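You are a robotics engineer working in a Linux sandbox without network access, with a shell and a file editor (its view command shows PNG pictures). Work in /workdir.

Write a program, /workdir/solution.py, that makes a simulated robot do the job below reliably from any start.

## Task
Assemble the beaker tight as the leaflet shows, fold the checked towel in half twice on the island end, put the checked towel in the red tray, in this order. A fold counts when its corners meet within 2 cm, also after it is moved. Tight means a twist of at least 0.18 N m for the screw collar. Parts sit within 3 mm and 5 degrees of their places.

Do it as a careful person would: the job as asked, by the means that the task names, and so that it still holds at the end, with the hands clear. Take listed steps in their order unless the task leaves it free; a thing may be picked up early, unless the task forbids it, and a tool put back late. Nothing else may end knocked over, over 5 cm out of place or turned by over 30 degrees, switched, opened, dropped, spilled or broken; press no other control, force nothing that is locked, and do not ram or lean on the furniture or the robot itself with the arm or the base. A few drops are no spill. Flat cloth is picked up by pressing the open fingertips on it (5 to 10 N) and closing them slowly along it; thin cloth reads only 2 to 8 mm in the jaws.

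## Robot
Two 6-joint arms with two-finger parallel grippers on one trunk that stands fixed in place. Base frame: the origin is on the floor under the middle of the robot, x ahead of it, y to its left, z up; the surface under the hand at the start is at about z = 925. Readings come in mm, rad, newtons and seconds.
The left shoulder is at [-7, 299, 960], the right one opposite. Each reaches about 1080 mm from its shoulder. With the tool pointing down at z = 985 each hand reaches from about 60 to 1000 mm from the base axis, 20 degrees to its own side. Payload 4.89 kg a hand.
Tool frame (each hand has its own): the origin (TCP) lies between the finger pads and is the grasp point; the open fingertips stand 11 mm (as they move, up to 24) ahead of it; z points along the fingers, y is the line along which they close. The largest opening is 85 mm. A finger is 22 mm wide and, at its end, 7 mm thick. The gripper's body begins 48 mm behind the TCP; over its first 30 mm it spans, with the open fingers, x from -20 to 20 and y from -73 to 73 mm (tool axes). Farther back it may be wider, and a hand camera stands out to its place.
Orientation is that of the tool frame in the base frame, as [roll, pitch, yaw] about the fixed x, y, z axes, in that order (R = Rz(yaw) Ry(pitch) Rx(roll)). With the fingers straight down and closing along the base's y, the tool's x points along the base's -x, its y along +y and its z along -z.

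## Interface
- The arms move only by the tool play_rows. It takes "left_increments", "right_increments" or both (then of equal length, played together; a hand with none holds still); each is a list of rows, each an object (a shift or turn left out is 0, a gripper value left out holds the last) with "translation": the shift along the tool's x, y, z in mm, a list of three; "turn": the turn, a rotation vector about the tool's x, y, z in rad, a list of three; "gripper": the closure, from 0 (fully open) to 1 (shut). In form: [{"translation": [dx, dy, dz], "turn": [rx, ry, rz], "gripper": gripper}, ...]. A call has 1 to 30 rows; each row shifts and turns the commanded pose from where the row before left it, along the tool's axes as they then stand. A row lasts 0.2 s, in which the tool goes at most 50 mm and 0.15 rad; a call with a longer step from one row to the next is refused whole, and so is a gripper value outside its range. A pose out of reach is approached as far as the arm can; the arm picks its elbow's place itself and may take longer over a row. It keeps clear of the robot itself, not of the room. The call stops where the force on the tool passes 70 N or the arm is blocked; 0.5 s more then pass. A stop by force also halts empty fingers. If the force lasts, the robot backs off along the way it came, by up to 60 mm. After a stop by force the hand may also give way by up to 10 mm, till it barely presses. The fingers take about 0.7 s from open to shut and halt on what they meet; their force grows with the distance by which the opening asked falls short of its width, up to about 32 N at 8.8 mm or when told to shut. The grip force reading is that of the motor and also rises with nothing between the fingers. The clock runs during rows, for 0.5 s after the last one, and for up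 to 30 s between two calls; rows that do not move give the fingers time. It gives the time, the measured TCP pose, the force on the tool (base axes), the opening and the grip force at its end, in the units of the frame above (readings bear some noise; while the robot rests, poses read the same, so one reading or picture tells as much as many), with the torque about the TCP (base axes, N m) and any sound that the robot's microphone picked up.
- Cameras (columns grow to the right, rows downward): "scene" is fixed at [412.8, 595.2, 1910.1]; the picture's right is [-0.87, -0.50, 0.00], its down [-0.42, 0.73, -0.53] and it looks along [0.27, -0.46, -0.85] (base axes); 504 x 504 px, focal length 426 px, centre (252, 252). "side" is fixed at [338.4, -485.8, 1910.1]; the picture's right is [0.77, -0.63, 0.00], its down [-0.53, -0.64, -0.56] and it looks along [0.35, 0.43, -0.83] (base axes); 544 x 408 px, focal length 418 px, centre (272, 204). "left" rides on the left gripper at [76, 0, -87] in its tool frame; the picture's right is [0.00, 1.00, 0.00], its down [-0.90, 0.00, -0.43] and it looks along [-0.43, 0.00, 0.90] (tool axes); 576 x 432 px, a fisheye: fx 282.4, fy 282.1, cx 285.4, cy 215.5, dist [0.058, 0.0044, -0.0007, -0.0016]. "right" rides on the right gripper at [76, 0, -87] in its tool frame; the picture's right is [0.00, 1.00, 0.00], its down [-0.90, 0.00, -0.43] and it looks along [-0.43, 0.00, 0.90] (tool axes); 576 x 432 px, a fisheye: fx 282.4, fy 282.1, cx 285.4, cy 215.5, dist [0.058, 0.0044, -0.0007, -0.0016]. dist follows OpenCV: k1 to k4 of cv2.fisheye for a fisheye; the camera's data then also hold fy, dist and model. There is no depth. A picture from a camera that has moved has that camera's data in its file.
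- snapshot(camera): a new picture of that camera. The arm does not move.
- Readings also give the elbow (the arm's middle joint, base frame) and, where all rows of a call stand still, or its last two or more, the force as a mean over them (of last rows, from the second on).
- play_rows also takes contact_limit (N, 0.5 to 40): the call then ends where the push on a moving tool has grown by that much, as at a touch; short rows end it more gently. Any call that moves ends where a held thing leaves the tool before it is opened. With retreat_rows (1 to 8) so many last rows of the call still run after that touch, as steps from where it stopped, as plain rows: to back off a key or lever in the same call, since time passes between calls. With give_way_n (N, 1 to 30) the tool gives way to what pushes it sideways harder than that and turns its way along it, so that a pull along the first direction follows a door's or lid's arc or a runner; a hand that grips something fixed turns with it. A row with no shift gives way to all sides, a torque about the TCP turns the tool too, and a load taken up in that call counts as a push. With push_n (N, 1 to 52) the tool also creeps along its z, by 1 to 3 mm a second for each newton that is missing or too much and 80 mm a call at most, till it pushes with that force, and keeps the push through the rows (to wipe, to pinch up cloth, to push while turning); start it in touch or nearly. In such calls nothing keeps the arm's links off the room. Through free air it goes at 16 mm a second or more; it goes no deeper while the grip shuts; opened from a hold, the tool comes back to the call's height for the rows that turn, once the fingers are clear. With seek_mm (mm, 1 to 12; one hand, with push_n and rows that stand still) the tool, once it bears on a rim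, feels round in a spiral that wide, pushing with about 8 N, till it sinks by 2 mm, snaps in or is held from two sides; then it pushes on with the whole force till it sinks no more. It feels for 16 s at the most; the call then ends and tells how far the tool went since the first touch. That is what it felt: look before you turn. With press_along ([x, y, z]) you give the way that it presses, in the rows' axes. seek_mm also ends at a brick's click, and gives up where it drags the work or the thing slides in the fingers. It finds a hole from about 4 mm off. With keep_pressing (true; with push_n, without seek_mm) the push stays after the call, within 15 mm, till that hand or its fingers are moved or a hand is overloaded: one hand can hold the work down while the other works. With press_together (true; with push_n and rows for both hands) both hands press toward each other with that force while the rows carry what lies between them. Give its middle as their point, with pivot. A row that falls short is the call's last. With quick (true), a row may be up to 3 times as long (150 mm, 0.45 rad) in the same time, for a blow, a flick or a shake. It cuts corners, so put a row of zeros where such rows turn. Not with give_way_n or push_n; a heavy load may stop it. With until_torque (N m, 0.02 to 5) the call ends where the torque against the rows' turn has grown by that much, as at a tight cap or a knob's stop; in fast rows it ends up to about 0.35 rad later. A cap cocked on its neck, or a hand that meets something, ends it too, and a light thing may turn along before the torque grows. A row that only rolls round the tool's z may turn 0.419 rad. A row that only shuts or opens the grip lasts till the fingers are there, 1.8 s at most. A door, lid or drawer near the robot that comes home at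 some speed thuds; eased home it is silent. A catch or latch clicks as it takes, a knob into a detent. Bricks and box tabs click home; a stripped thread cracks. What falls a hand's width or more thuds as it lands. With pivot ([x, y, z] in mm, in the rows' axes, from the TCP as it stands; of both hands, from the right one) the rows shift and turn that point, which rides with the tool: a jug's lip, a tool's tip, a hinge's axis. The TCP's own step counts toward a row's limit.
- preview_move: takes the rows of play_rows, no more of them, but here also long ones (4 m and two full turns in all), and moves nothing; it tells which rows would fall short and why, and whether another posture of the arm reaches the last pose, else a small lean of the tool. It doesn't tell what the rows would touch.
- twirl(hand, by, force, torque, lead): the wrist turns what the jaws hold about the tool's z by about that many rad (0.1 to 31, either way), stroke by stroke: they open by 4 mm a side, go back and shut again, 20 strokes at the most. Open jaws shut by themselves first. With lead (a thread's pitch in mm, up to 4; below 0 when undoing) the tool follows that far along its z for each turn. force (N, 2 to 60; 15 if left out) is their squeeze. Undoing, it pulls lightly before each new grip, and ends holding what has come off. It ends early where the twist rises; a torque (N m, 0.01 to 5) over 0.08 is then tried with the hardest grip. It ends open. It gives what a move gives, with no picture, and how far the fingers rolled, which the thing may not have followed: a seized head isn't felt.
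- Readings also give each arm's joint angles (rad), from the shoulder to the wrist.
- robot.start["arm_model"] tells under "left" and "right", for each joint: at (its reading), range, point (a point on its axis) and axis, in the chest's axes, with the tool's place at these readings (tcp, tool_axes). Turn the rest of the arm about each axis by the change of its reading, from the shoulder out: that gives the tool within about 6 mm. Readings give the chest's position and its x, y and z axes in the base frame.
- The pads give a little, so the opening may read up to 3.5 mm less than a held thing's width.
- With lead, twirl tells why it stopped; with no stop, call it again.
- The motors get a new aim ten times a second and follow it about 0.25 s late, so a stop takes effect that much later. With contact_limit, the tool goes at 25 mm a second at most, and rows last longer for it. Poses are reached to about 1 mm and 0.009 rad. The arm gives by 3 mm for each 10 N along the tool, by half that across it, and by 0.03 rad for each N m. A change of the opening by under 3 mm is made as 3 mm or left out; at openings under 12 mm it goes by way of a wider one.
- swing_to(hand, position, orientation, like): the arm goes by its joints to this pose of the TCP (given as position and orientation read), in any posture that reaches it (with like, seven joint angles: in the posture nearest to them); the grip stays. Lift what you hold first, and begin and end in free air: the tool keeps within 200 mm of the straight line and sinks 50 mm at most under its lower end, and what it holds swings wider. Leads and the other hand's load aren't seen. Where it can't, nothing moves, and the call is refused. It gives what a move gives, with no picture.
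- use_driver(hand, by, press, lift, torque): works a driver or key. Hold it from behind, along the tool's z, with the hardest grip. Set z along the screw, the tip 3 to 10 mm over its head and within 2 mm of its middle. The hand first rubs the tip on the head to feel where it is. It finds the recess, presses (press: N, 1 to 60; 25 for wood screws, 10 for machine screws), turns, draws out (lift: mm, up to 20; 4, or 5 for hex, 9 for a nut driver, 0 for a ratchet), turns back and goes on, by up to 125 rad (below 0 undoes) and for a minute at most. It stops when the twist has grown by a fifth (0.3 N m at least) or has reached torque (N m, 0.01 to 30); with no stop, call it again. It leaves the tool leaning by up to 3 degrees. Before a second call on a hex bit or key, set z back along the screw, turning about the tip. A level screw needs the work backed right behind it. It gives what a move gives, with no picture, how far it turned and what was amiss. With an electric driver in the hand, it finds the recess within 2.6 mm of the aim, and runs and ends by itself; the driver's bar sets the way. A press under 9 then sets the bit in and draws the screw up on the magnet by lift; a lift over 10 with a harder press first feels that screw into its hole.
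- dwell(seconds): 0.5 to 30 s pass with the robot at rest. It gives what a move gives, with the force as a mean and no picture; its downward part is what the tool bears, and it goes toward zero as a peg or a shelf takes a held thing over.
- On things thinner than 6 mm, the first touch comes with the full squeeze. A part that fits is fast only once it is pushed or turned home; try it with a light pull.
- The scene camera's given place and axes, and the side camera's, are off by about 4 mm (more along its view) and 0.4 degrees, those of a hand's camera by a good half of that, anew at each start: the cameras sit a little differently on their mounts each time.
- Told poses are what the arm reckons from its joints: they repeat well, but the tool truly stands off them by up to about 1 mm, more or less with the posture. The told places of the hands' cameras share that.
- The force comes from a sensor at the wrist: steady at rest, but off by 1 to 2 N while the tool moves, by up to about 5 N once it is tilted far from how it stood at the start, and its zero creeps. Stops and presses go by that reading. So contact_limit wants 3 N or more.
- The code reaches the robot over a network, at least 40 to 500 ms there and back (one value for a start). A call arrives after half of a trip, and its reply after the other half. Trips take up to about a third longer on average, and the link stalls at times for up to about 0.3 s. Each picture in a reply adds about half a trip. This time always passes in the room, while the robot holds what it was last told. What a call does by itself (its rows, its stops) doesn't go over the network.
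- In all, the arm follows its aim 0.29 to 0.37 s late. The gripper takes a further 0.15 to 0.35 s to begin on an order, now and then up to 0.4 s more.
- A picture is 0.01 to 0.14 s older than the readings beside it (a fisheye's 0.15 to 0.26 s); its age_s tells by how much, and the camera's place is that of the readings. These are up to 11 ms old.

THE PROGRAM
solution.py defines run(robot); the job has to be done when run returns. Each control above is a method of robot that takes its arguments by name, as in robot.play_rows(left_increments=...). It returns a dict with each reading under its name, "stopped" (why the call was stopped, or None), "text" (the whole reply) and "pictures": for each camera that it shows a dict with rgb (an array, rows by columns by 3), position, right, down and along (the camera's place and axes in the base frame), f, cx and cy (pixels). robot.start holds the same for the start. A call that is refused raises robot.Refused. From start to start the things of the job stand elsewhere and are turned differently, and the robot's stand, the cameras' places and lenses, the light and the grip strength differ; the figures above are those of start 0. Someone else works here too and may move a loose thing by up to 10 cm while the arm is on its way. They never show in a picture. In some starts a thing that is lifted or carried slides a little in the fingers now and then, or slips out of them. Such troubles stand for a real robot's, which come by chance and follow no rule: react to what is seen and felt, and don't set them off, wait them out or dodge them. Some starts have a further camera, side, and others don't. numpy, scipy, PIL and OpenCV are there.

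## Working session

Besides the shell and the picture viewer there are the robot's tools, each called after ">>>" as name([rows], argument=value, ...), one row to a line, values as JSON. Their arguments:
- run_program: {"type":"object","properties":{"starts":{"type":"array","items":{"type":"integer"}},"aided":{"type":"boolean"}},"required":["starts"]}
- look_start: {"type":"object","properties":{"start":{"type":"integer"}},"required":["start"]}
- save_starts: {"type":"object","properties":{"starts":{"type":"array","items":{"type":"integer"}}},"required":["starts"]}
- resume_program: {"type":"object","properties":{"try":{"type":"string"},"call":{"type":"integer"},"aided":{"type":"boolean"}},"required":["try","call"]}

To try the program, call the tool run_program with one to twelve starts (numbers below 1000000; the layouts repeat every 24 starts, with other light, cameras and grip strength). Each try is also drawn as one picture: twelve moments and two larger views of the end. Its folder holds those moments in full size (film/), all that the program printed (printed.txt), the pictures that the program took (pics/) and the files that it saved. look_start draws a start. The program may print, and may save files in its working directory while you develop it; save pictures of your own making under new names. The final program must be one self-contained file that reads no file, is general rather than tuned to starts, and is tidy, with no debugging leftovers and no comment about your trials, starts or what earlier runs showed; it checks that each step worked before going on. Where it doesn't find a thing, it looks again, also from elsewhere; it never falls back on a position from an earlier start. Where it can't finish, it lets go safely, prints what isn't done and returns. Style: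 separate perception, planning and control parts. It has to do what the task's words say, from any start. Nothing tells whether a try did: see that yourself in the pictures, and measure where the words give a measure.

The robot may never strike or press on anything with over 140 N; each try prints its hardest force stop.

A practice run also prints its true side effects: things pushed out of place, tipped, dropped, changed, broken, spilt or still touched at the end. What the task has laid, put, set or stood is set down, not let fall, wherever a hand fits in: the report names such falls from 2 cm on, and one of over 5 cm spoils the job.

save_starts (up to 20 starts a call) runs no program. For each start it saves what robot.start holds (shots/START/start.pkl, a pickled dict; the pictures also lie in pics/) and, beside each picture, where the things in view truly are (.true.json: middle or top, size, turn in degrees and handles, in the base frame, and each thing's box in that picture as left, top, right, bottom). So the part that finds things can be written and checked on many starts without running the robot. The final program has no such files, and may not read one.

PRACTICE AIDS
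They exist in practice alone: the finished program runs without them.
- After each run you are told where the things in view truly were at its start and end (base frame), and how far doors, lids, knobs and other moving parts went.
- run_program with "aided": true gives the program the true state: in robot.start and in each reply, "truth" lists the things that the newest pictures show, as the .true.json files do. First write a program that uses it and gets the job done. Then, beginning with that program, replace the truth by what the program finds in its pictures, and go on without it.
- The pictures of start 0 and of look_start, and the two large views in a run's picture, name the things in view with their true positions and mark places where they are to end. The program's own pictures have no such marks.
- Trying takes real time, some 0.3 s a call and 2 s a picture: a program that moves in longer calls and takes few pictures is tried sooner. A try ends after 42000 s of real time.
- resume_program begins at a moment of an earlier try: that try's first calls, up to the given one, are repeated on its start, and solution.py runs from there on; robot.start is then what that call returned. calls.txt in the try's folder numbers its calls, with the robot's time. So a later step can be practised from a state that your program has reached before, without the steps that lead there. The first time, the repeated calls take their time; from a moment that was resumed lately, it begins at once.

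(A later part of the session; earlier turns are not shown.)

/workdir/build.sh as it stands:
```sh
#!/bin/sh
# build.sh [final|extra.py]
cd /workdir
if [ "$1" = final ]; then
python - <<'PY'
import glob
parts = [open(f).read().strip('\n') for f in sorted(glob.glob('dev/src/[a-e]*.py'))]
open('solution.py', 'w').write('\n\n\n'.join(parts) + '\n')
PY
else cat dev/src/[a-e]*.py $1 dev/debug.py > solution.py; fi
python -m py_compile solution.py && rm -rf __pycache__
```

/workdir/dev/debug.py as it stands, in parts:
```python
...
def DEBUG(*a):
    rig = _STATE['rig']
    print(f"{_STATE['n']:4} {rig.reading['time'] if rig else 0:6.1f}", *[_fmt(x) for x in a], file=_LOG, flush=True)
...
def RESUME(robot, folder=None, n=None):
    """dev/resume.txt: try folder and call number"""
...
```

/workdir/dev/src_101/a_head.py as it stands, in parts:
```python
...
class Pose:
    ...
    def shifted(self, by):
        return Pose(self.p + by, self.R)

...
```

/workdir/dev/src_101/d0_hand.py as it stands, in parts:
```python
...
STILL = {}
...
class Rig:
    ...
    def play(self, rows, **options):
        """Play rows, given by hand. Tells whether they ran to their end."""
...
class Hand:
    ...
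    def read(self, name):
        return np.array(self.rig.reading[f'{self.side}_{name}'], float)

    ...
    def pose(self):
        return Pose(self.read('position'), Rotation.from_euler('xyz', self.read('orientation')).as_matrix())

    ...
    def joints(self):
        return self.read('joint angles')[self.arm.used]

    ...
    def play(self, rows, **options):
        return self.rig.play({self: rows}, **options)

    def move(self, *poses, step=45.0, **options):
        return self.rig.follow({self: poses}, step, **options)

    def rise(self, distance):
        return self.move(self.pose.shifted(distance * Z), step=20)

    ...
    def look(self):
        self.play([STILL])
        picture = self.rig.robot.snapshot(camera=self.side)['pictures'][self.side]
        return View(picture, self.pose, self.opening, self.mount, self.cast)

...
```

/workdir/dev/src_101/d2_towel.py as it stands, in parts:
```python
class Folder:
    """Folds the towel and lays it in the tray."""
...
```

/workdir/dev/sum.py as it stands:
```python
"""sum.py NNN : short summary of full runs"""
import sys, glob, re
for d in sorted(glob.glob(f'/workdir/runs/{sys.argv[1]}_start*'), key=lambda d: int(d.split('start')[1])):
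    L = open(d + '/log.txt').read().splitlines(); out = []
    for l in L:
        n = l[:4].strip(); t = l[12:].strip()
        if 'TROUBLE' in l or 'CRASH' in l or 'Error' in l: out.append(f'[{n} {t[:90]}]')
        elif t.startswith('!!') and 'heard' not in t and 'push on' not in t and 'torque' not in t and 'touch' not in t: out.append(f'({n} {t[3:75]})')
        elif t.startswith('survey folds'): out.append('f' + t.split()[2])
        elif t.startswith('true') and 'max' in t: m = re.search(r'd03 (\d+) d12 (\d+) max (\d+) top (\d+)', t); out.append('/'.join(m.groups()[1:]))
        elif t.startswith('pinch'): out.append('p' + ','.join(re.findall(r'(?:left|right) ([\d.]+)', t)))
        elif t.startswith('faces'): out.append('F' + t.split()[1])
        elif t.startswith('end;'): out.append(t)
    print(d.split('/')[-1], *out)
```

```bash
cd /workdir; python dev/sum.py 102 | cut -c1-900; grep -v "  search\|  follow" runs/102_start231/log.txt | head -50 | cut -c1-200; grep -n "at edge\|faces\|edge " runs/102_start228/log.txt | cut -c1-200
```

```text
102_start228 f0 300/508/939 p3.30,4.00 f1 14/418/938 p7.30 f2 4/7/942 (422 stopped in row 3 (left hand): the held thing left the tool; the commande) F6.80 f2 9/11/945 end; real s 1856.91
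102_start231 [97 TROUBLE in fit a move was stopped: stopped in row 24 (right hand): the held thing left the] [99 TROUBLE in fetch the handle ring has slipped] [175 TROUBLE in fetch the handle ring is not to be found] [250 TROUBLE in fetch the handle ring is not to be found] [325 TROUBLE in fetch the handle ring is not to be found] [401 TROUBLE in fetch the handle ring is not to be found] [477 TROUBLE in fetch the handle ring is not to be found] [552 TROUBLE in fetch the handle ring is not to be found] [628 TROUBLE in fetch the handle ring is not to be found] [703 TROUBLE in fetch the handle ring is not to be found] [778 TROUBLE in fetch the handle ring is not to be found] [854 TROUBLE in fetch the handle ring is not to be found] [929 TROUBLE in fetch the handle ring is not to be found] [1004 TROUBLE in fetch the handle ring is not to be found] [1079 TROUBLE in fetch the handle ring is no
  17   27.8 == CHECK survey 
  29   56.8   support cup 0.37 err [ 0.6 -0.4 -0.5] truetilt 0
  37   68.5   held cup 0.21 moved [ 0.  -0.1  0.3] [-0.   0.8  0. ] err [ 0.6 -0.6 -1.1] truetilt 0
  37   68.5 take cup opening 55.20 lean 0.39 Fz -1.00
  40   74.2   held cup 0.47 moved [ 0.  -0.2  2.4] [0.  0.1 0. ] err [-0.1  0.2 -2.7] truetilt 0
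  44   80.6   lowered -0.78
  46   83.9   released; Fz 0.10
  46   83.9 put down [ 424.2 -491.4 1032. ] tilt 0
  46   83.9 == CHECK stand_cup_aside 
  58  108.4   support handle ring 0.76 err [-0.4 -1.2 -1.2] truetilt 58
  66  118.9   held handle ring 0.68 moved [-0.6 -0.1 -0.1] [-0.1 -0.2  0.3] err [-0.9 -0.2 -1. ] truetilt 58
  66  118.9 take handle ring opening 8.80 lean 31.61 Fz -0.20
  69  126.6   held handle ring 0.71 moved [-0.   0.   0.1] [ 0.  -0.1  0. ] err [-1.  -0.8 -0.8] truetilt 58
  73  133.0   lowered -0.65
  75  136.2   released; Fz 0.50
  75  136.2 put down [ 445.  -325.4  955.3] tilt 58
  88  168.5   support handle ring 0.73 err [-0.7 -0.6 -0.2] truetilt 58
  96  179.1   held handle ring 0.32 moved [-1.5  2.4 -1.7] [-0.9  2.5 -0.8] err [-0.4  0.4 -2.6] truetilt 51
  96  179.1 take handle ring opening 9.20 lean 46.90 Fz -1.20
  97  179.1   !! stopped in row 24 (right hand): the held thing left the tool; the commanded pose is now th heard: thud
  97  185.3 TROUBLE in fit a move was stopped: stopped in row 24 (right hand): the held thing left the tool; the commanded pose is now the measured one
  98  185.3   !!  heard: thud
  99  186.3   held handle ring 0.00 moved [-0. -0. -0.] [-0. -0. -0.] err [ 105.7 -259.8 1015.6] truetilt 121
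  99  186.3 TROUBLE in fetch the handle ring has slipped
 175  334.9 TROUBLE in fetch the handle ring is not to be found
 250  482.4 TROUBLE in fetch the handle ring is not to be found
 325  630.3 TROUBLE in fetch the handle ring is not to be found
 401  782.0 TROUBLE in fetch the handle ring is not to be found
 477  933.9 TROUBLE in fetch the handle ring is not to be found
 552 1082.1 TROUBLE in fetch the handle ring is not to be found
 628 1233.8 TROUBLE in fetch the handle ring is not to be found
 703 1381.9 TROUBLE in fetch the handle ring is not to be found
 778 1530.7 TROUBLE in fetch the handle ring is not to be found
 854 1683.1 TROUBLE in fetch the handle ring is not to be found
 929 1832.0 TROUBLE in fetch the handle ring is not to be found
1004 1980.9 TROUBLE in fetch the handle ring is not to be found
1079 2129.9 TROUBLE in fetch the handle ring is not to be found
1154 2279.2 TROUBLE in fetch the handle ring is not to be found
1154 2279.2 FAILED the beaker is not assembled
Traceback (most recent call last):
  File "solution.py", line 2236, in logged
    try: step()
         ~~~~^^
  File "solution.py", line 1640, in assemble
    return self.carry_on()
           ~~~~~~~~~~~~~^^
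  File "solution.py", line 1650, in carry_on
    self.fit(shape)
    ~~~~~~~~^^^^^^^
  File "solution.py", line 2162, in g
125: 411  870.8 edge 270.50
130: 426  907.0 at edge 273.00 [234.8   5.5 933. ] true [242, 9, 921] [[0, 1, 2], [-4, -3, 2], [-3, -1, 9]] d03 2 d12 7 max 10 top 942.0
131: 435  936.9 faces 6.80 [-0.2  1.3  2.8]
```

```bash
cd /workdir && sed -n 425,438p runs/102_start228/calls.txt; tail -22 runs/102_start228/log.txt | cut -c1-220; grep -h "at edge" runs/0[789]*/log.txt | awk '{print $5}' | sort -n | tr '\n' ' '; grep -l "missed the corners" runs/*/log.txt; grep -h -B3 "missed the corners" runs/0[6-9]*/log.txt | cut -c1-200 | head -30
```

```text
425 907.0 s play_rows
426 907.5 s snapshot
427 909.2 s play_rows
428 913.8 s play_rows
429 916.5 s play_rows
430 917.9 s play_rows
431 919.4 s play_rows
432 920.8 s play_rows
433 926.4 s play_rows
434 930.9 s play_rows
435 936.9 s play_rows
436 938.8 s play_rows
437 945.2 s play_rows
438 952.1 s play_rows
 386  811.2   carry 6.80 [501.2 182.3  11.4]
 403  851.3   tray [296.5 208.2] err [-5.4  0.1]
 403  851.3 survey folds 2 [[423, 24], [582, 27], [568, 239], [423, 232]] size [151.8 210.2] fill 1.00 stray 0 whole True 7.00
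 403  851.3     true [569, 231, 926] [[1, 0, 2], [-1, 6, 3], [0, 3, 5]] d03 2 d12 4 max 7 top 942.0
 403  851.3 == CHECK towel
 411  870.8 edge 270.50
 414  879.2   towel 2 [[426, 18], [580, 21], [566, 237], [421, 231]] size [149.6 214.5] fill 1.00 stray 0 whole False
 422  899.5   !! stopped in row 3 (left hand): the held thing left the tool; the commanded pose is now the 
 422  900.9   slide [498.  126.9 935.5] [361.    5.  935.5]
 426  907.0   towel 2 [[317, -120], [495, -3], [412, 125], [235, 5]] size [213.3 151.5] fill 1.00 stray 0 whole False
 426  907.0 at edge 273.00 [234.8   5.5 933. ] true [242, 9, 921] [[0, 1, 2], [-4, -3, 2], [-3, -1, 9]] d03 2 d12 7 max 10 top 942.0
 435  936.9 faces 6.80 [-0.2  1.3  2.8]
 436  938.8   carry 5.30 [270.5   5.6  27.3]
 437  945.2   carry 5.50 [457.4   4.7 287. ]
 440  953.3   tray [294. 210.] err [-2. -2.]
 442  964.0   carry 5.90 [585.7 444.3  13.6]
 451  981.2   tray [288. 208.] err [-1. -1.]
 454  985.8   towel 2 [[554, 324], [759, 324], [763, 471], [554, 466]] size [207.2 144.9] fill 0.99 stray 0 whole True
 454  985.8 survey folds 2 [[554, 324], [759, 324], [763, 471], [554, 466]] size [207.2 144.9] fill 0.99 stray 0 whole True 11.00
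 454  985.8     true [557, 472, 930] [[0, -2, 2], [-2, -4, 2], [1, -4, 10]] d03 3 d12 9 max 11 top 945.0
 454  985.8 == CHECK towel
 454  985.8 end; real s 1856.91
270.50 270.50 270.50 271.00 271.00 271.00 271.00 271.50 271.50 271.50 271.50 271.50 271.50 271.50 271.50 272.00 272.00 272.00 272.00 273.00 320.00 320.00 320.00 320.00 320.50 320.50 321.00 321.00 321.00 321.00 321.00 321.00 321.00 321.00 321.00 321.00 321.00 321.50 321.50 321.50 321.50 321.50 322.00 322.00 370.00 370.00 370.50 370.50 370.50 370.50 371.00 371.00 371.50 371.50 371.50 371.50 371.50 371.50 371.50 
```

```bash
cd /workdir && cat dev/src/b1_view.py; cat dev/x7.py
```

```text
# ======================================================================================================
# Perception
# ======================================================================================================


def ramp(values, low, high):
    return np.clip((values - low) / (high - low), 0, 1)


def sample(image, uv):
    """The image's values at pixel places of any array shape."""
    flat = np.asarray(uv, np.float32).reshape(-1, 2)
    padded = np.vstack([flat, np.zeros((-len(flat) % 512, 2), np.float32)]).reshape(-1, 512, 2)
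    values = cv2.remap(image, padded, None, cv2.INTER_LINEAR, borderMode=cv2.BORDER_REPLICATE)
    return values.reshape((-1,) + image.shape[2:])[:len(flat)].reshape(uv.shape[:-1] + image.shape[2:])


class View:
    """A picture of a hand camera. Colours are taken relative to that of the island's top."""

    def __init__(self, picture, tool, opening, mount=None, cast=None):
        u, _, vt = np.linalg.svd(np.array([picture['right'], picture['down'], picture['along']], float).T)
        self.tool, self.carried = tool, []
        self.camera = Pose(np.array(picture['position'], float), u @ vt) if mount is None else tool @ mount
        self.focal = np.array([picture['f'], picture['fy']])
        self.centre = np.array([picture['cx'], picture['cy']])
        self.bend = np.r_[np.array(picture['dist'])[::-1], 1]
        self.rgb = cv2.GaussianBlur(np.asarray(picture['rgb'], np.float32), (0, 0), 0.7) + 4
        self.size = self.rgb.shape[:2]
        rows, columns = np.indices(self.size)
        margin = np.minimum.reduce([rows, columns, self.size[0] - 1 - rows, self.size[1] - 1 - columns]) < 4
        fingers = cv2.dilate(self.mask([self.tool(piece) for piece in gripper_pieces(opening)]), np.ones((7, 7)))
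        self.free = (fingers == 0) & ~margin & (np.hypot(columns - self.centre[0], rows - self.centre[1]) < 300)
        self.cast = self.top_colour() if cast is None else cast
        logs = np.log(self.rgb / self.cast)
        self.red, self.blue = logs[..., 0] - logs[..., 1], logs[..., 2] - logs[..., 1]
        plain = self.free & (np.hypot(self.red, self.blue) < 0.05) & (np.abs(logs[..., 1]) < 0.5)
        self.light = logs[..., 1] - (np.median(logs[..., 1][plain]) if plain.sum() > 2000 else 0)
        r, g, b = np.moveaxis(self.rgb / self.cast, 2, 0)
        self.colour = np.dstack([0.5 * g, 1.5 * (r - g), 1.5 * (b - g)]).astype(np.float32)
        self._tints = {}

    def top_colour(self):
        """The commonest dull colour near the middle of the picture."""
        middle = np.s_[20:240, 120:-120]
        pixels = self.rgb[middle][self.free[middle]]
        chroma = np.log(pixels[:, [0, 2]] / pixels[:, [1]])
        dull = (norm(chroma - [0.05, -0.05]) < 0.2) & (pixels.max(axis=1) < 250) & (pixels[:, 1] > 70)
        near = norm(chroma - np.median(chroma[dull], axis=0)) < 0.05
        return np.median(pixels[dull & near], axis=0)

    def project(self, points):
        local = (points - self.camera.p) @ self.camera.R
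        off = np.hypot(local[..., 0], local[..., 1]) + 1e-9
        angle = np.minimum(np.arctan2(off, local[..., 2]), 1.5)
        return self.centre + self.focal * local[..., :2] * (angle * np.polyval(self.bend, angle ** 2) / off)[..., None]

    def mask(self, pieces):
        image = np.zeros(self.size, np.uint8)
        for piece in pieces:
            cv2.fillConvexPoly(image, cv2.convexHull(np.int32(np.round(16 * self.project(piece)))), 1, shift=4)
        return image

    def tint(self, name):
        """A map that rises by 1 or more from the background to a thing of that colour."""
        if name not in self._tints:
            self._tints[name] = np.float32(TINTS[name](self.red, self.blue, self.light))
        return self._tints[name]

    def sees(self, hidden=()):
        """1 where the picture shows the room; 0 at the fingers and at the given (shape, pose) pairs."""
        covered = self.mask([pose(piece) for shape, pose in hidden for piece in shape.pieces])
        return np.float32(self.free & (cv2.dilate(covered, np.ones((5, 5))) == 0))


TINTS = {
    'teal': lambda red, blue, light: 2 * ramp(blue - red, 0.2, 0.8) * ramp(blue, -0.15, -0.05),
    'yellow': lambda red, blue, light: 2 * ramp(-blue - 1.5 * np.abs(red - 0.05), 0.2, 0.7),
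    'white': lambda red, blue, light: -np.hypot(np.hypot(red, blue) / 0.08, np.minimum(light - 0.35, 0) / 0.12),
    'clear': lambda red, blue, light: -np.hypot(np.hypot(red + 0.06, blue - 0.07) / 0.025, (light - 0.15) / 0.12),
    'light': lambda red, blue, light: light / 0.25,
}


@dataclass
class Outline:
    """Points on a thing's edge as a view shows it, with the picture's direction out of the thing."""
    points: np.ndarray
    uv: np.ndarray
    outward: np.ndarray

    def only(self, keep):
        return Outline(self.points[keep], self.uv[keep], self.outward[keep])


def marked_edges(view, points, along, outward):
    uv = view.project(points)
    normal = unit(view.project(points + along) - uv) @ [[0, 1], [-1, 0]]
    flip = np.sign(np.sum(normal * (view.project(points + outward) - uv), axis=1))
    return Outline(points, uv, normal * flip[:, None])


def outline(view, shape, pose, spacing=3.0):
    """The silhouette of a shape, with a point about every so many pixels."""
    hulls, points, normals = [], [], []
    for piece in shape.pieces:
        corners = pose(piece)
        uv = view.project(corners)
        order = cv2.convexHull(np.float32(uv), returnPoints=False)[:, 0]
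        corners, uv = corners[order], uv[order]
        hulls.append(uv)
        sides = np.roll(uv, -1, axis=0) - uv
        run = np.r_[0, np.cumsum(norm(sides))]
        stops = np.arange((0.618 * len(hulls)) % 1 * spacing, run[-1], spacing)
        k = np.searchsorted(run, stops, side='right') - 1
        share = ((stops - run[k]) / norm(sides[k]))[:, None]
        points.append(corners[k] + share * (np.roll(corners, -1, axis=0)[k] - corners[k]))
        normals.append(unit(sides[k]) @ [[0, -1], [1, 0]])
    points, normals = np.vstack(points), np.vstack(normals)
    edge = Outline(points, view.project(points), normals)
    origin = np.vstack(hulls).min(axis=0) - 3
    canvas = np.zeros(np.int32(3 * (np.vstack(hulls).max(axis=0) - origin + 3))[::-1], np.uint8)
    for hull in hulls:
        cv2.fillConvexPoly(canvas, np.int32(np.round(48 * (hull - origin))), 1, shift=4)
    outside = [sample(canvas, 3 * (edge.uv + gap * normals - origin)) == 0 for gap in (0.7, 2.0)]
    return edge.only(outside[0] & outside[1])


def hole_rim(view, shape, pose):
    rim = circle(shape.hole, 0, 24)
    facing = not -0.75 < pose.axis @ unit(view.camera.p - pose.p) < 0.3
    edge = marked_edges(view, pose(rim), unit(np.cross(Z, rim)) @ pose.R.T, -unit(rim) @ pose.R.T)
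    return edge.only(np.full(len(rim), facing))


def edge_offsets(view, tint, seen, edge, reach):
    """For each outline point: how far out the picture's edge lies (pixels), how sure that is, and if it can be seen."""
    steps = np.arange(-int(4 * reach) - 5, int(4 * reach) + 6) / 2
    lines = edge.uv[:, None] + steps[:, None] * edge.outward[:, None]
    colour, tints, clear = sample(view.colour, lines), sample(tint, lines), sample(seen, lines)
    slope = norm(colour[:, 2:] - colour[:, :-2])[:, 1:-1]
    fall = np.tanh(np.maximum(tints[:, :-6] - tints[:, 6:], 0)) * (clear[:, 3:-3] > 0.5)
    before, here, after = slope[:, :-2], slope[:, 1:-1], slope[:, 2:]
    merit = fall * ((here > before) & (here >= after)) * here ** 0.4 * np.exp(-0.5 * (steps[3:-3] / reach) ** 2)
    pick = np.arange(len(merit)), merit.argmax(axis=1)
    bulge = before[pick] - 2 * here[pick] + after[pick] - 1e-9
    offset = steps[3:-3][pick[1]] + np.clip(0.25 * (before[pick] - after[pick]) / bulge, -0.5, 0.5)
    return offset, fall[pick] * (merit[pick] > 0), clear[:, len(steps) // 2] > 0.5


def align(edges_of, pose, spread, reaches, pivot=None):
    """Move a pose till the edges that edges_of(pose) lists lie on those of the pictures.

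    edges_of gives (view, tint, seen, outline) tuples. spread holds the doubt about the given pose: three shifts
    and three turns along its own axes. Returns the pose and the share of its edges that the pictures confirm.
    """
    start, change, support = pose, np.zeros(6), 0.0
    pivot = np.zeros(3) if pivot is None else pivot
    for reach in reaches:
        normal, pull, found, count = np.diag(1 / np.square(spread)), -change / np.square(spread), 0.0, 0.0
        for view, tint, seen, edge in edges_of(pose):
            if len(edge.uv) == 0:
                continue
            offset, sure, visible = edge_offsets(view, tint, seen, edge, reach)
            shift = np.stack([np.sum((view.project(edge.points + d) - edge.uv) * edge.outward, axis=1)
                              for d in start.R.T], axis=1)
            slopes = np.c_[shift, np.cross((edge.points - pose(pivot)) @ start.R, shift)]
            weight = sure * visible / (1 + (offset / (0.6 * reach)) ** 2) ** 2 / (0.7 * reach) ** 2
            normal = normal + slopes.T @ (slopes * weight[:, None])
            pull = pull + slopes.T @ (weight * offset)
            found += np.sum(sure * visible * np.exp(-0.5 * (offset / 0.9) ** 2))
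            count += visible.sum() + 0.1 * (~visible).sum()
        change = change + np.linalg.solve(normal, pull)
        R = turned(change[3:])
        pose, support = start @ Pose(change[:3] + pivot - R @ pivot, R), found / (count + 5)
    return pose, support


def calibrate(view):
    """The hand camera's pose in the tool frame, from where it shows the open finger pads."""
    gap, run = WIDEST / 2, np.linspace(-24, 4, 15)
    marks = []
    for side in (-1, 1):
        marks += [((-10.6, side * gap, z), Z, X) for z in run]
        marks += [((x, side * gap, 10.3), X, -Z) for x in np.linspace(-6, 6, 9)]
        marks += [((11.4, side * (gap + 1.2), z), Z, -side * Y) for z in run]
        marks += [((11.4, side * (gap + 6.5), z), Z, side * Y) for z in run[:10]]
        marks += [((11.4, side * (gap + y), -26.8), Y, -Z) for y in np.linspace(2.5, 5.5, 5)]
    points, along, darker = (np.array(column, float) for column in zip(*marks))
    tint, everywhere = view.tint('light'), np.ones(view.size, np.float32)

    def edges_of(tool):
        return [(view, tint, everywhere, marked_edges(view, tool(points), along @ tool.R.T, darker @ tool.R.T))]

    def contrast(shift):
        edge = edges_of(view.tool.shifted(view.camera.R @ shift))[0][3]
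        return np.tanh(sample(tint, edge.uv - 2 * edge.outward) - sample(tint, edge.uv + 2 * edge.outward)).mean()

    shifts = box(np.arange(-6, 6.1, 1.5), np.arange(-6, 6.1, 1.5), np.arange(-15, 15.1, 3))
    tool = view.tool.shifted(view.camera.R @ max(shifts, key=contrast))
    lens = (view.tool.inverse() @ view.camera).p
    tool, support = align(edges_of, tool, [3, 3, 3, 0.003, 0.003, 0.003], (3, 2, 1.5, 1, 1, 1), lens)
    return tool.inverse() @ view.camera, support



def run(robot):
    import fcntl
    with open('/workdir/dev/queue.txt', 'r+') as q:
        fcntl.flock(q, fcntl.LOCK_EX)
        lines = q.read().splitlines(); line = lines[0]
        q.seek(0); q.truncate(); q.write('\n'.join(lines[1:]) + '\n')
    folder, n, code = line.split(None, 2)
    rig, scene = RESUME(robot, folder, n)
    DEBUG(line); print(line)
    G = globals(); G.update(rig=rig, scene=scene, f=Folder(rig, scene), hand=rig.left)
    exec(open('/workdir/dev/lab3.py').read(), G)
    exec(code, G)
```

```bash
cd /workdir && cat > dev/x9.py <<'E'

def run(robot):
    import fcntl
    with open('/workdir/dev/queue.txt', 'r+') as q:
        fcntl.flock(q, fcntl.LOCK_EX)
        lines = q.read().splitlines(); line = lines[0]
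        q.seek(0); q.truncate(); q.write('\n'.join(lines[1:]) + '\n')
    folder, n, code = line.split(None, 2)
    rig, scene = RESUME(robot, folder, n)
    DEBUG(line); print(line)
    G = globals(); G.update(rig=rig, scene=scene, f=Folder(rig, scene), hand=rig.left, robot=robot)
    exec(open('/workdir/dev/lab4.py').read(), G)
    exec(code, G)
E
cat > dev/lab4.py <<'E'
def st(tag, h=None):
    h = h or rig.left
    r = rig.reading
    print(tag, h.pose.p, 'F', h.read('ft_force'), 'M', (1000 * h.read('moment')).round(), 'joints', h.joints.round(2).tolist(), 'elbow', h.read('elbow'), '|', (r.get('stopped') or '')[:110])

def grab_again():
    before = hand.pose
    under, hold = before.shifted(np.array([62, 0, -12.])), before.shifted(np.array([62, 0, 32.]))
    st('before')
    hand.move(under, hold, step=5, contact_limit=10); st('after'); print(rig.reading['text'][:600])
    print('under', under.p, 'hold', hold.p)
    hand.look(); robot.snapshot(camera='scene')
    hand.play([STILL] * 3); st('still')
    hand.move(hold, step=5, contact_limit=10); st('again')
    hand.look()
E
echo "102_start228 416 grab_again()" > dev/queue.txt; ./build.sh dev/x9.py
```

```text
(no output)
```

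>>> resume_program(try="101_start228", call=416, aided=true)

```text
start 228: the program ran to its end; ended at 900 s after 8 calls; force stops 0; side effects: du towel is still touched; picture: runs/103_start228/film.png
truly, at the start (base frame, mm): beaker cup middle [610.0, -238.0, 990.0], turned -64.0 degrees; handle ring middle [816.0, -221.0, 953.0], turned 48.0 degrees; spout middle [774.0, -411.0, 952.0], turned -62.0 degrees; screw collar middle [607.0, -341.0, 948.0], turned -59.0 degrees; spout cover middle [706.0, -308.0, 959.0], turned 176.0 degrees; checked towel middle [724.0, 72.0, 926.0], its own corners [[577.0, 278.0, 926.0], [572.0, -133.0, 926.0], [872.0, -136.0, 926.0], [874.0, 275.0, 926.0]], 100% lying open; island end top [640.0, -62.0, 925.0], turned -90.0 degrees; tray top [663.0, 391.0, 929.0], turned -90.0 degrees; orange t-shirt middle [661.0, -539.0, 955.0], its own corners (two of the hem, then the upper outer ends) [[629.0, -550.0, 934.0], [655.0, -557.0, 926.0], [719.0, -625.0, 926.0], [634.0, -439.0, 927.0]], the middle of its top edge [705.0, -522.0, 927.0], 21% lying open; drying board middle [720.0, -280.0, 957.0], turned -97.0 degrees
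truly, at the end (base frame, mm): beaker cup middle [444.0, -383.0, 978.0], turned -75.0 degrees; handle ring middle [443.0, -383.0, 993.0], turned -15.0 degrees; spout middle [443.0, -383.0, 1044.0], turned -79.0 degrees; screw collar middle [444.0, -383.0, 1030.0], turned 109.0 degrees; spout cover middle [444.0, -383.0, 1056.0], turned 153.0 degrees; checked towel middle [359.0, 5.0, 929.0], its own corners [[245.0, 11.0, 948.0], [241.0, 8.0, 953.0], [243.0, 8.0, 954.0], [246.0, 10.0, 946.0]], 27% lying open; island end top [640.0, -62.0, 925.0], turned -90.0 degrees; tray top [663.0, 391.0, 929.0], turned -90.0 degrees; orange t-shirt middle [661.0, -539.0, 955.0], its own corners (two of the hem, then the upper outer ends) [[629.0, -550.0, 934.0], [655.0, -557.0, 926.0], [719.0, -625.0, 926.0], [634.0, -439.0, 927.0]], the middle of its top edge [705.0, -522.0, 927.0], 21% lying open
truly, parts that move: island top drawer slides from 0 (shut) to 428 (open) mm: 0 at the start, 0 to 0 on the way, 0 at the end; island second drawer slides from 0 (shut) to 428 (open) mm: 0 at the start, 0 to 0 on the way, 0 at the end
102_start228 416 grab_again()
before [223.5   7.4 936.4] F [-0.3  1.3  0.1] M [ -40.  -10. -160.] joints [1.32, 0.21, 2.37, 2.92, 2.49, 2.73] elbow [  74.9  331.1 1375. ] | 
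after [285.1   7.2 968.4] F [-0.6  1.5 -0.4] M [ -40.  -80. -180.] joints [1.18, 0.18, 2.34, 3.02, 2.44, 2.52] elbow [  82.9  346.  1378. ] | 
time: 892.4
left_position: [285.1, 7.2, 968.4]
left_orientation: [-2.178, 0.007, -1.569]
left_ft_force: [-0.6, 1.5, -0.4]
left_moment: [-0.04, -0.08, -0.18]
left_grip_width: 85.1
left_gripper_force: 0.1
left_joint angles: [1.178, 0.183, 0.0, 2.339, 3.018, 2.435, 2.515]
left_elbow: [82.9, 346.0, 1378.0]
right_position: [400.5, -420.0, 1229.6]
right_orientation: [-3.14, 0.002, -3.138]
right_ft_force: [0.2, 0.0, -0.4]
right_moment: [-0.02, 0.05, -0.04]
right_grip_width: 30.4
right_gripper_force: 0.0
right_joint angles: [-0.403, -0.389, 0.0, 1.653, 1.267, 1.573, -0.407]
right_elbow: [-85.0, -350.0
under [285.5   7.4 924.4] hold [285.5   7.4 968.4]
still [285.1   7.2 968.2] F [-0.5  1.2 -0.8] M [ -10. -120. -150.] joints [1.18, 0.18, 2.34, 3.02, 2.44, 2.52] elbow [  82.9  346.  1378. ] | 
again [285.1   7.2 968.3] F [-0.5  1.3 -0.9] M [ -30. -110. -160.] joints [1.18, 0.18, 2.34, 3.02, 2.43, 2.52] elbow [  83.1  348.1 1377.8] |
```

```bash
cd /workdir && cat >> dev/lab4.py <<'E'

def tr(name):
    t = _T.get(name); print('  truth', name, t and (t['centre'], t['tilt']))

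def flange():
    h = rig.right
    print('opening', h.opening, h.read('gripper_force')); st('at', h); print(h.pose.R.round(2))
    h.look(); tr('spout')
    h.rise(18); print('opening', h.opening); h.look(); tr('spout'); print('opening', h.opening)
E
echo "102_start231 183 flange()" > dev/queue.txt; cat dev/src/b2_parts.py
```

```text
def edges_in(view, shape, pose, spacing=3.0):
    edge = outline(view, shape, pose, spacing)
    if not shape.hole:
        return edge
    rim = hole_rim(view, shape, pose)
    return Outline(*(np.vstack(pair) for pair in zip(vars(edge).values(), vars(rim).values())))


def grid(centre, radius, step):
    run = np.arange(-(radius // step), radius // step + 1) * step
    return box(run, run, [0]) + centre


def peaks(scores, places, count, apart):
    """The indices of the best places, no two of them close together."""
    scores, best = scores.copy(), []
    while len(best) < count and scores.max() > 0:
        best.append(scores.argmax())
        scores[norm(places - places[best[-1]]) < apart] = 0
    return best


class Finder:
    """Finds the pose of one shape in a set of views; what the other known things cover is left out."""

    def __init__(self, shape, views, others=()):
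        self.shape, self.sights = shape, []
        for view in views:
            hidden = [*others, *(load for load in view.carried if load[0] is not shape)]
            self.sights.append((view, view.tint(shape.tint), view.sees(hidden)))

    def edges(self, pose):
        return [(*sight, edges_in(sight[0], self.shape, pose)) for sight in self.sights]

    def scan(self, R, places):
        """For each place of the shape's origin: how much more like the shape it looks just inside than outside."""
        middle = places.mean(axis=0)
        total, seen_share = np.zeros(len(places)), np.zeros(len(places))
        for view, tint, seen in self.sights:
            ahead = (middle - view.camera.p) @ view.camera.R
            if ahead[2] < 0.3 * norm(ahead):
                continue
            scale = view.focal[0] / norm(ahead)
            edge = outline(view, self.shape, Pose(middle, R), (5 if self.shape.round else 8) * scale)
            uv = view.project(np.float32(edge.points) + np.float32(places - middle)[:, None])
            gap = np.float32(2.5 * scale * edge.outward)
            visible = sample(seen, uv)
            total += np.mean(visible * np.tanh(sample(tint, uv - gap) - sample(tint, uv + gap)), axis=1)
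            seen_share += visible.mean(axis=1)
        return total / (seen_share + 0.2 * len(self.sights))

    def refine(self, pose, shift=6.0, turn=0.25, reaches=(4, 3, 2, 1.5, 1, 1)):
        spread = np.r_[np.broadcast_to(shift, 3), np.broadcast_to(turn, 3)]
        return align(self.edges, pose, spread, reaches, self.shape.middle)

    def settled(self, pose):
        """Refine a pose; a round thing that stands nearly level, either way up, is taken to stand level."""
        pose, support = self.refine(pose)
        if self.shape.round and abs(pose.axis[2]) > np.cos(0.13):
            level = Pose(pose(self.shape.middle), turn_onto(Z, np.sign(pose.axis[2]) * Z)) @ Pose(-self.shape.middle)
            return self.refine(level, 3.0, 1e-4, (2, 1, 1))
        return pose, support

    def postures(self, tilts):
        for tilt in np.radians(tilts):
            level = abs(np.sin(tilt)) < 0.01
            if self.shape.round:
                turns = np.linspace(0, 2 * np.pi, 1 if level else 8 if tilt < 1 else 24, endpoint=False)
            else:
                turns = np.arange(0, np.pi if level else 2 * np.pi, np.pi / 14)
            yield from (turned(turn * Z) @ turned(tilt * X) for turn in turns)

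    def likely_places(self, centre, radius, floors):
        """A few places on the island where the shape's middle may be."""
        if self.shape.tint in ('teal', 'yellow'):
            places = np.vstack([grid(at_height(centre, z), radius + 40, 5) for z in floors[0] + np.arange(10, 90, 15)])
            looks = [(sample(cv2.GaussianBlur(tint * seen, (0, 0), 2), uv), sample(seen, uv))
                     for view, tint, seen in self.sights for uv in [view.project(places)]]
            hits, visible = np.moveaxis(np.array(looks), 1, 0)
            agreed = np.where(visible > 0.5, hits, 2).min(axis=0) * (visible.sum(axis=0) > min(1.5, len(hits) - 0.5))
            side = int(np.sqrt(len(places) / 6))
            scores = ndimage.gaussian_filter(agreed.reshape(6, side, side).max(axis=0), 2 if self.shape.round else 5)
            places = places[:side * side]
            return places[peaks(scores.ravel() - 0.25 * scores.max() - 0.01, places, 3, 45)]
        tiles = grid(at_height(centre, self.shape.height), radius + 55, 114)
        places = [grid(tile + floor * Z, 56, 3.5) for tile in tiles for floor in floors]
        scores, places = np.concatenate([self.scan(np.eye(3), tile) for tile in places]), np.vstack(places)
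        return places[peaks(scores, places, 5, 25)]

    def guess(self, R, spot, floors):
        """The best pose near a spot for the shape so turned, with its score."""
        lift = -(self.shape.points @ R[2]).min() * Z - at_height(R @ self.shape.middle, 0)
        around = (12, 3) if self.shape.round and R[2, 2] > 0.7 else (28, 4)
        places = np.vstack([grid(at_height(spot, floor) + lift, *around) for floor in floors])
        scores = self.scan(R, places)
        return Pose(places[scores.argmax()], R), scores.max()

    def search(self, centre, radius, floors, toppled=False):
        """Poses within about that radius, each with its support, for a shape that rests at one of the given heights."""
        spots, fits = self.likely_places(centre, radius, floors), []
        for tilts in [self.shape.tilts] + [[tilt] for tilt in self.shape.toppled if toppled]:
            guesses = [self.guess(R, spot, floors) for spot in spots for R in self.postures(tilts)]
            fits += [self.settled(pose) for pose, _ in sorted(guesses, key=lambda guess: -guess[1])[:4]]
        return fits

    def follow(self, pose, rises=(0,)):
        """Such poses for a shape that should still be about where it was, or higher by one of the rises."""
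        layers = [grid(pose.p + rise * Z, 8, 2) for rise in rises]
        return [self.settled(Pose(places[self.scan(pose.R, places).argmax()], pose.R)) for places in layers]

    def askew(self, seat):
        """Such poses for a shape that hangs slantwise over its seat."""
        _, depth, entry = MOUTHS[self.shape]
        pivot, turns = seat.p - (depth + 11) * Z, np.linspace(0, 2 * np.pi, 8, endpoint=False)
        slants = [Pose(pivot, turned(0.6 * heading(turn))) @ Pose(-pivot) @ seat for turn in turns]
        return [fit for slant in slants for fit in self.follow(slant, (0, entry))]

    def support(self, pose):
        """The share of the shape's outline that the views confirm within a few mm of a pose."""
        found, support = self.refine(pose, [2.5, 2.5, 0.5], 1e-4, (4, 3, 2, 1))
        return support if norm(found.p - pose.p) < 5 else 0.0

    def refine_held(self, pose, tool):
        """The pose of a thing between the pads: it can only have slid down and swung in their plane."""
        across = tool.R[:, 1]
        down = unit(across[2] * across - Z)
        offset = Pose(pose(self.shape.middle), np.c_[np.cross(across, down), across, down]).inverse() @ pose
        spread = [0.1, 0.3, 4, 1e-4, 0.02, 1e-4] if self.shape.round else [2, 1, 2, 0.05, 0.05, 0.05]

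        def fit(slide, swing):
            guess = tool @ Pose(np.zeros(3), turned(swing * Y)) @ tool.inverse() @ pose.shifted(slide * down)
            centre, support = align(lambda at: self.edges(at @ offset), guess @ offset.inverse(), spread,
                                    (4, 3, 2, 1.5, 1, 1))
            return centre @ offset, support

        slid = [fit(slide, 0) for slide in (0, 4, 8, 12)]
        # The inner wall of a clear thing looks just like the outer one a little farther off.
        enough = max(support for _, support in slid) * (0.72 if self.shape.tint == 'clear' else 1)
        plain = next(found for found in slid if found[1] >= enough)
        if plain[1] > 0.55:
            return plain
        swung = max((fit(slide, swing) for slide in (0, 5, 10) for swing in (-0.08, 0.08, -0.18, 0.18, -0.3, 0.3)),
                    key=lambda found: found[1])
        return swung if swung[1] > plain[1] + 0.15 else plain
```

>>> resume_program(try="101_start231", call=183, aided=true)

```text
start 231: the program ran to its end; ended at 354 s after 5 calls; force stops 0; side effects: du spout is still touched; picture: runs/104_start231/film.png
truly, at the start (base frame, mm): beaker cup middle [677.0, -374.0, 990.0], turned -51.0 degrees; handle ring middle [872.0, -432.0, 941.0], turned -87.0 degrees; spout middle [860.0, -302.0, 951.0], turned -96.0 degrees; screw collar middle [560.0, -458.0, 948.0], turned 105.0 degrees; spout cover middle [695.0, -466.0, 959.0], turned 135.0 degrees; checked towel middle [730.0, -34.0, 926.0], its own corners [[600.0, 184.0, 926.0], [562.0, -226.0, 926.0], [860.0, -253.0, 926.0], [896.0, 156.0, 926.0]], 100% lying open; island end top [640.0, -162.0, 925.0], turned -90.0 degrees; tray top [725.0, 301.0, 929.0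], turned -94.0 degrees
truly, at the end (base frame, mm): beaker cup middle [424.0, -491.0, 978.0], turned -46.0 degrees; handle ring middle [424.0, -491.0, 993.0], turned 1.0 degrees; spout middle [689.0, -338.0, 970.0], turned -77.0 degrees; screw collar middle [560.0, -458.0, 948.0], turned 105.0 degrees; spout cover middle [695.0, -466.0, 959.0], turned 135.0 degrees; checked towel middle [730.0, -34.0, 926.0], its own corners [[600.0, 184.0, 926.0], [562.0, -226.0, 926.0], [860.0, -253.0, 926.0], [896.0, 156.0, 926.0]], 100% lying open; island end top [640.0, -162.0, 925.0], turned -90.0 degrees; tray top [725.0, 301.0, 929.0], turned -94.0 degrees; drying board middle [690.0, -374.0, 957.0], turned -90.0 degrees; orange t-shirt middle [661.0, -639.0, 955.0], its own corners (two of the hem, then the upper outer ends) [[629.0, -650.0, 934.0], [655.0, -657.0, 926.0], [719.0, -725.0, 926.0], [634.0, -539.0, 927.0]], the middle of its top edge [705.0, -622.0, 927.0], 21% lying open; red tray middle [725.0, 301.0, 942.0], turned -94.0 degrees
102_start231 183 flange()
opening 44.7 29.3
at [ 687.5 -338.1  968.3] F [-0.5  1.2  0.3] M [-140.  -90.  100.] joints [-0.05, 0.74, 0.97, 1.11, 1.66, -0.12] elbow [ 345.  -427.  1275.1] | 
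[[-0.8 -0.1 -0.6]
 [-0.1  1.  -0.1]
 [ 0.6 -0.  -0.8]]
  truth spout ([689.0, -338.0, 952.0], 119)
opening 44.7
  truth spout ([689.0, -338.0, 970.0], 119)
opening 44.7
```

```bash
cd /workdir && cat dev/lib.py dev/m.py | head -70; cat dev/t50.py | head -40; cat dev/src/a_head.py | sed -n 1,40p
```

```text
import pickle,time,sys,glob
sys.path[:0]=['/workdir']
from montage import montage
for f in sorted(glob.glob('/workdir/dev/src/[abc]*.py')): exec(compile(open(f).read(),f,'exec'))
np.set_printoptions(precision=2,suppress=True,linewidth=170)
I=Pose(np.zeros(3))
STARTS=(0,1,2,3,4,5,6,7,8,9,10,12)
def data(s): return pickle.load(open(f'/workdir/runs/017_start{s}/data.pkl','rb'))
def bgr(v,k=1): 
    im=np.clip(v.rgb[:,:,::-1]-4,0,255).astype(np.uint8)
    return cv2.resize(im,None,fx=k,fy=k,interpolation=cv2.INTER_CUBIC) if k!=1 else im
def overlay(v,shape,pose,half=55,k=3,col=(0,0,255)):
    im=bgr(v,k); e=outline(v,shape,pose)
    for u in e.uv: cv2.circle(im,tuple(np.int32((u+.5)*k)),1,col,-1)
    c=np.int32(v.project(pose(shape.middle))*k); h=half*k
    im=cv2.copyMakeBorder(im,h,h,h,h,0); c=np.clip(c,0,[576*k,432*k])
    return im[c[1]:c[1]+2*h,c[0]:c[0]+2*h]
def views_of(D,side='right'):
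    d=[d for d in D if d['side']==side and d['tag']=='start'][0]
    v=View(d['pic'],Pose(d['p'],d['R']),d['width']); mount,_=calibrate(v)
    d=[d for d in D if d['side']==side and d['tag'] in('over','towel')][0]
    cast=v.cast
    return [(d['tag'],View(d['pic'],Pose(d['p'],d['R']),d['width'],mount,cast)) for d in D if d['side']==side]
NAMES={'cup':'beaker cup','handle ring':'handle ring','spout':'spout','screw collar':'screw collar','cover':'spout cover'}
import json
from PIL import Image
sys.path[:0]=['/workdir/dev']
from pics import looks
def run_views(run):
    for n,(v,f) in looks(run).items():
        if v['mount'] is None: continue
        pic=json.load(open(f[:-4]+'.json')); 
        def make(v=v,f=f,pic=pic):
            pic['rgb']=np.array(Image.open(f).convert('RGB'))
            return View(pic,Pose(*v['tool']),v['opening'],Pose(*v['mount']),v['cast'])
        yield n,v,make
EDGES=[275,325,275,375,325,325,275,375,375,275,325,325,275,325]
_src=open('/workdir/dev/debug.py').read()
exec(_src[_src.index('_SHAPES ='):_src.index('def CHECK')])
def scene_at(run,n):
    checks=pickle.load(open(f'/workdir/runs/{run}/check.pkl','rb')); st=_back(checks[max(k for k in checks if k<=n)])
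    sc=Scene(); vars(sc).update(st['scene']); return sc, ArmModel(st['start'],'right'), st
"""m.py run[:i,j,..] ... : montage of looks (by index) into v/a.png; options c=cols s=scale"""
import sys, glob; sys.path[:0]=['/workdir','/workdir/dev']
from pics import looks; from montage import montage
F=[];N=[];c=3;s=1.0
for a in sys.argv[1:]:
    if a[:2]=='c=': c=int(a[2:]); continue
    if a[:2]=='s=': s=float(a[2:]); continue
    r,_,ix=a.partition(':'); r=glob.glob(f'/workdir/runs/{r}*')[0].split('/')[-1]
    L=looks(r); ns=sorted(L); ns=[ns[int(i)] for i in ix.split(',')] if ix else ns
    F+=[L[n][1] for n in ns]; N+=[f'{r[:3]}:{n}' for n in ns]
montage(F,'/workdir/v/a.png',c,s,N)
import sys, pickle
exec(open('/workdir/dev/lib.py').read().split('STARTS=')[0])
src = open('/workdir/dev/debug.py').read()
exec(src[src.index('_SHAPES ='):src.index('def CHECK')])
import inspect
checks = pickle.load(open('/workdir/runs/080_start67/check.pkl', 'rb'))
state = _back(checks[max(k for k in checks if k <= 298)])
scene = Scene(); vars(scene).update(state['scene']); arm = ArmModel(state['start'], 'right')
code = open('/workdir/dev/src/c1_grips.py').read(); code = code[code.index('def righting'):code.index('def upright_turns')]
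for limit in ('1.25',):
    exec(code.replace('leans[1] < 1.25', 'leans[1] < ' + limit).replace('obstacles, 1.25) < 3', 'obstacles, ' + limit + ') < 3'))
    for place in ([434, -307.5], [482.5, -388.5], [509, -290], [560, -560]):
        pose = Pose(np.array([*place, 924.6]), turned(np.pi * X)); scene.note(COLLAR, pose); pose = scene.poses[COLLAR]
        t = time.time(); plan = righting(COLLAR, pose, scene.free_spot(130, COLLAR), scene, arm)
        if not plan: print(limit, place, None); continue
        grip, laid = plan; tool = laid @ grip.tool
        print(limit, place, 'take lean %.0f put lean %.0f tilt %.0f clear %.1f' % (*np.degrees([lean_of(pose @ grip.tool), lean_of(tool), angle_between(laid.axis, Z)]), height_over_floor(tool, grip, scene)), 'wrist', arm.forward(arm.solve(tool))[1][3:, 2] - TABLE, '%.1f s' % (time.time() - t), backed_off(tool, 155).p, laid.p)
"""Assemble the beaker, fold the checked towel in half twice and lay it in the red tray.

Lengths are in mm, angles in rad and forces in N; places are in the base frame unless said otherwise.
The parts of the file: shapes, perception, planning, control, and the job itself.
"""
from contextlib import suppress
from dataclasses import dataclass, field
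from itertools import product

import cv2
import numpy as np
from scipy import ndimage
from scipy.spatial.transform import Rotation

X, Y, Z = np.eye(3)
TABLE = 925.0


class Trouble(Exception):
    """A step that did not work."""


def unit(v):
    v = np.asarray(v, float)
    return v / (np.linalg.norm(v, axis=-1, keepdims=True) + 1e-12)


def norm(v):
    return np.linalg.norm(v, axis=-1)


def turned(rotvec):
    return cv2.Rodrigues(np.asarray(rotvec, float))[0]


def rotvec(R):
    return Rotation.from_matrix(R).as_rotvec()


def angle_between(a, b):
```

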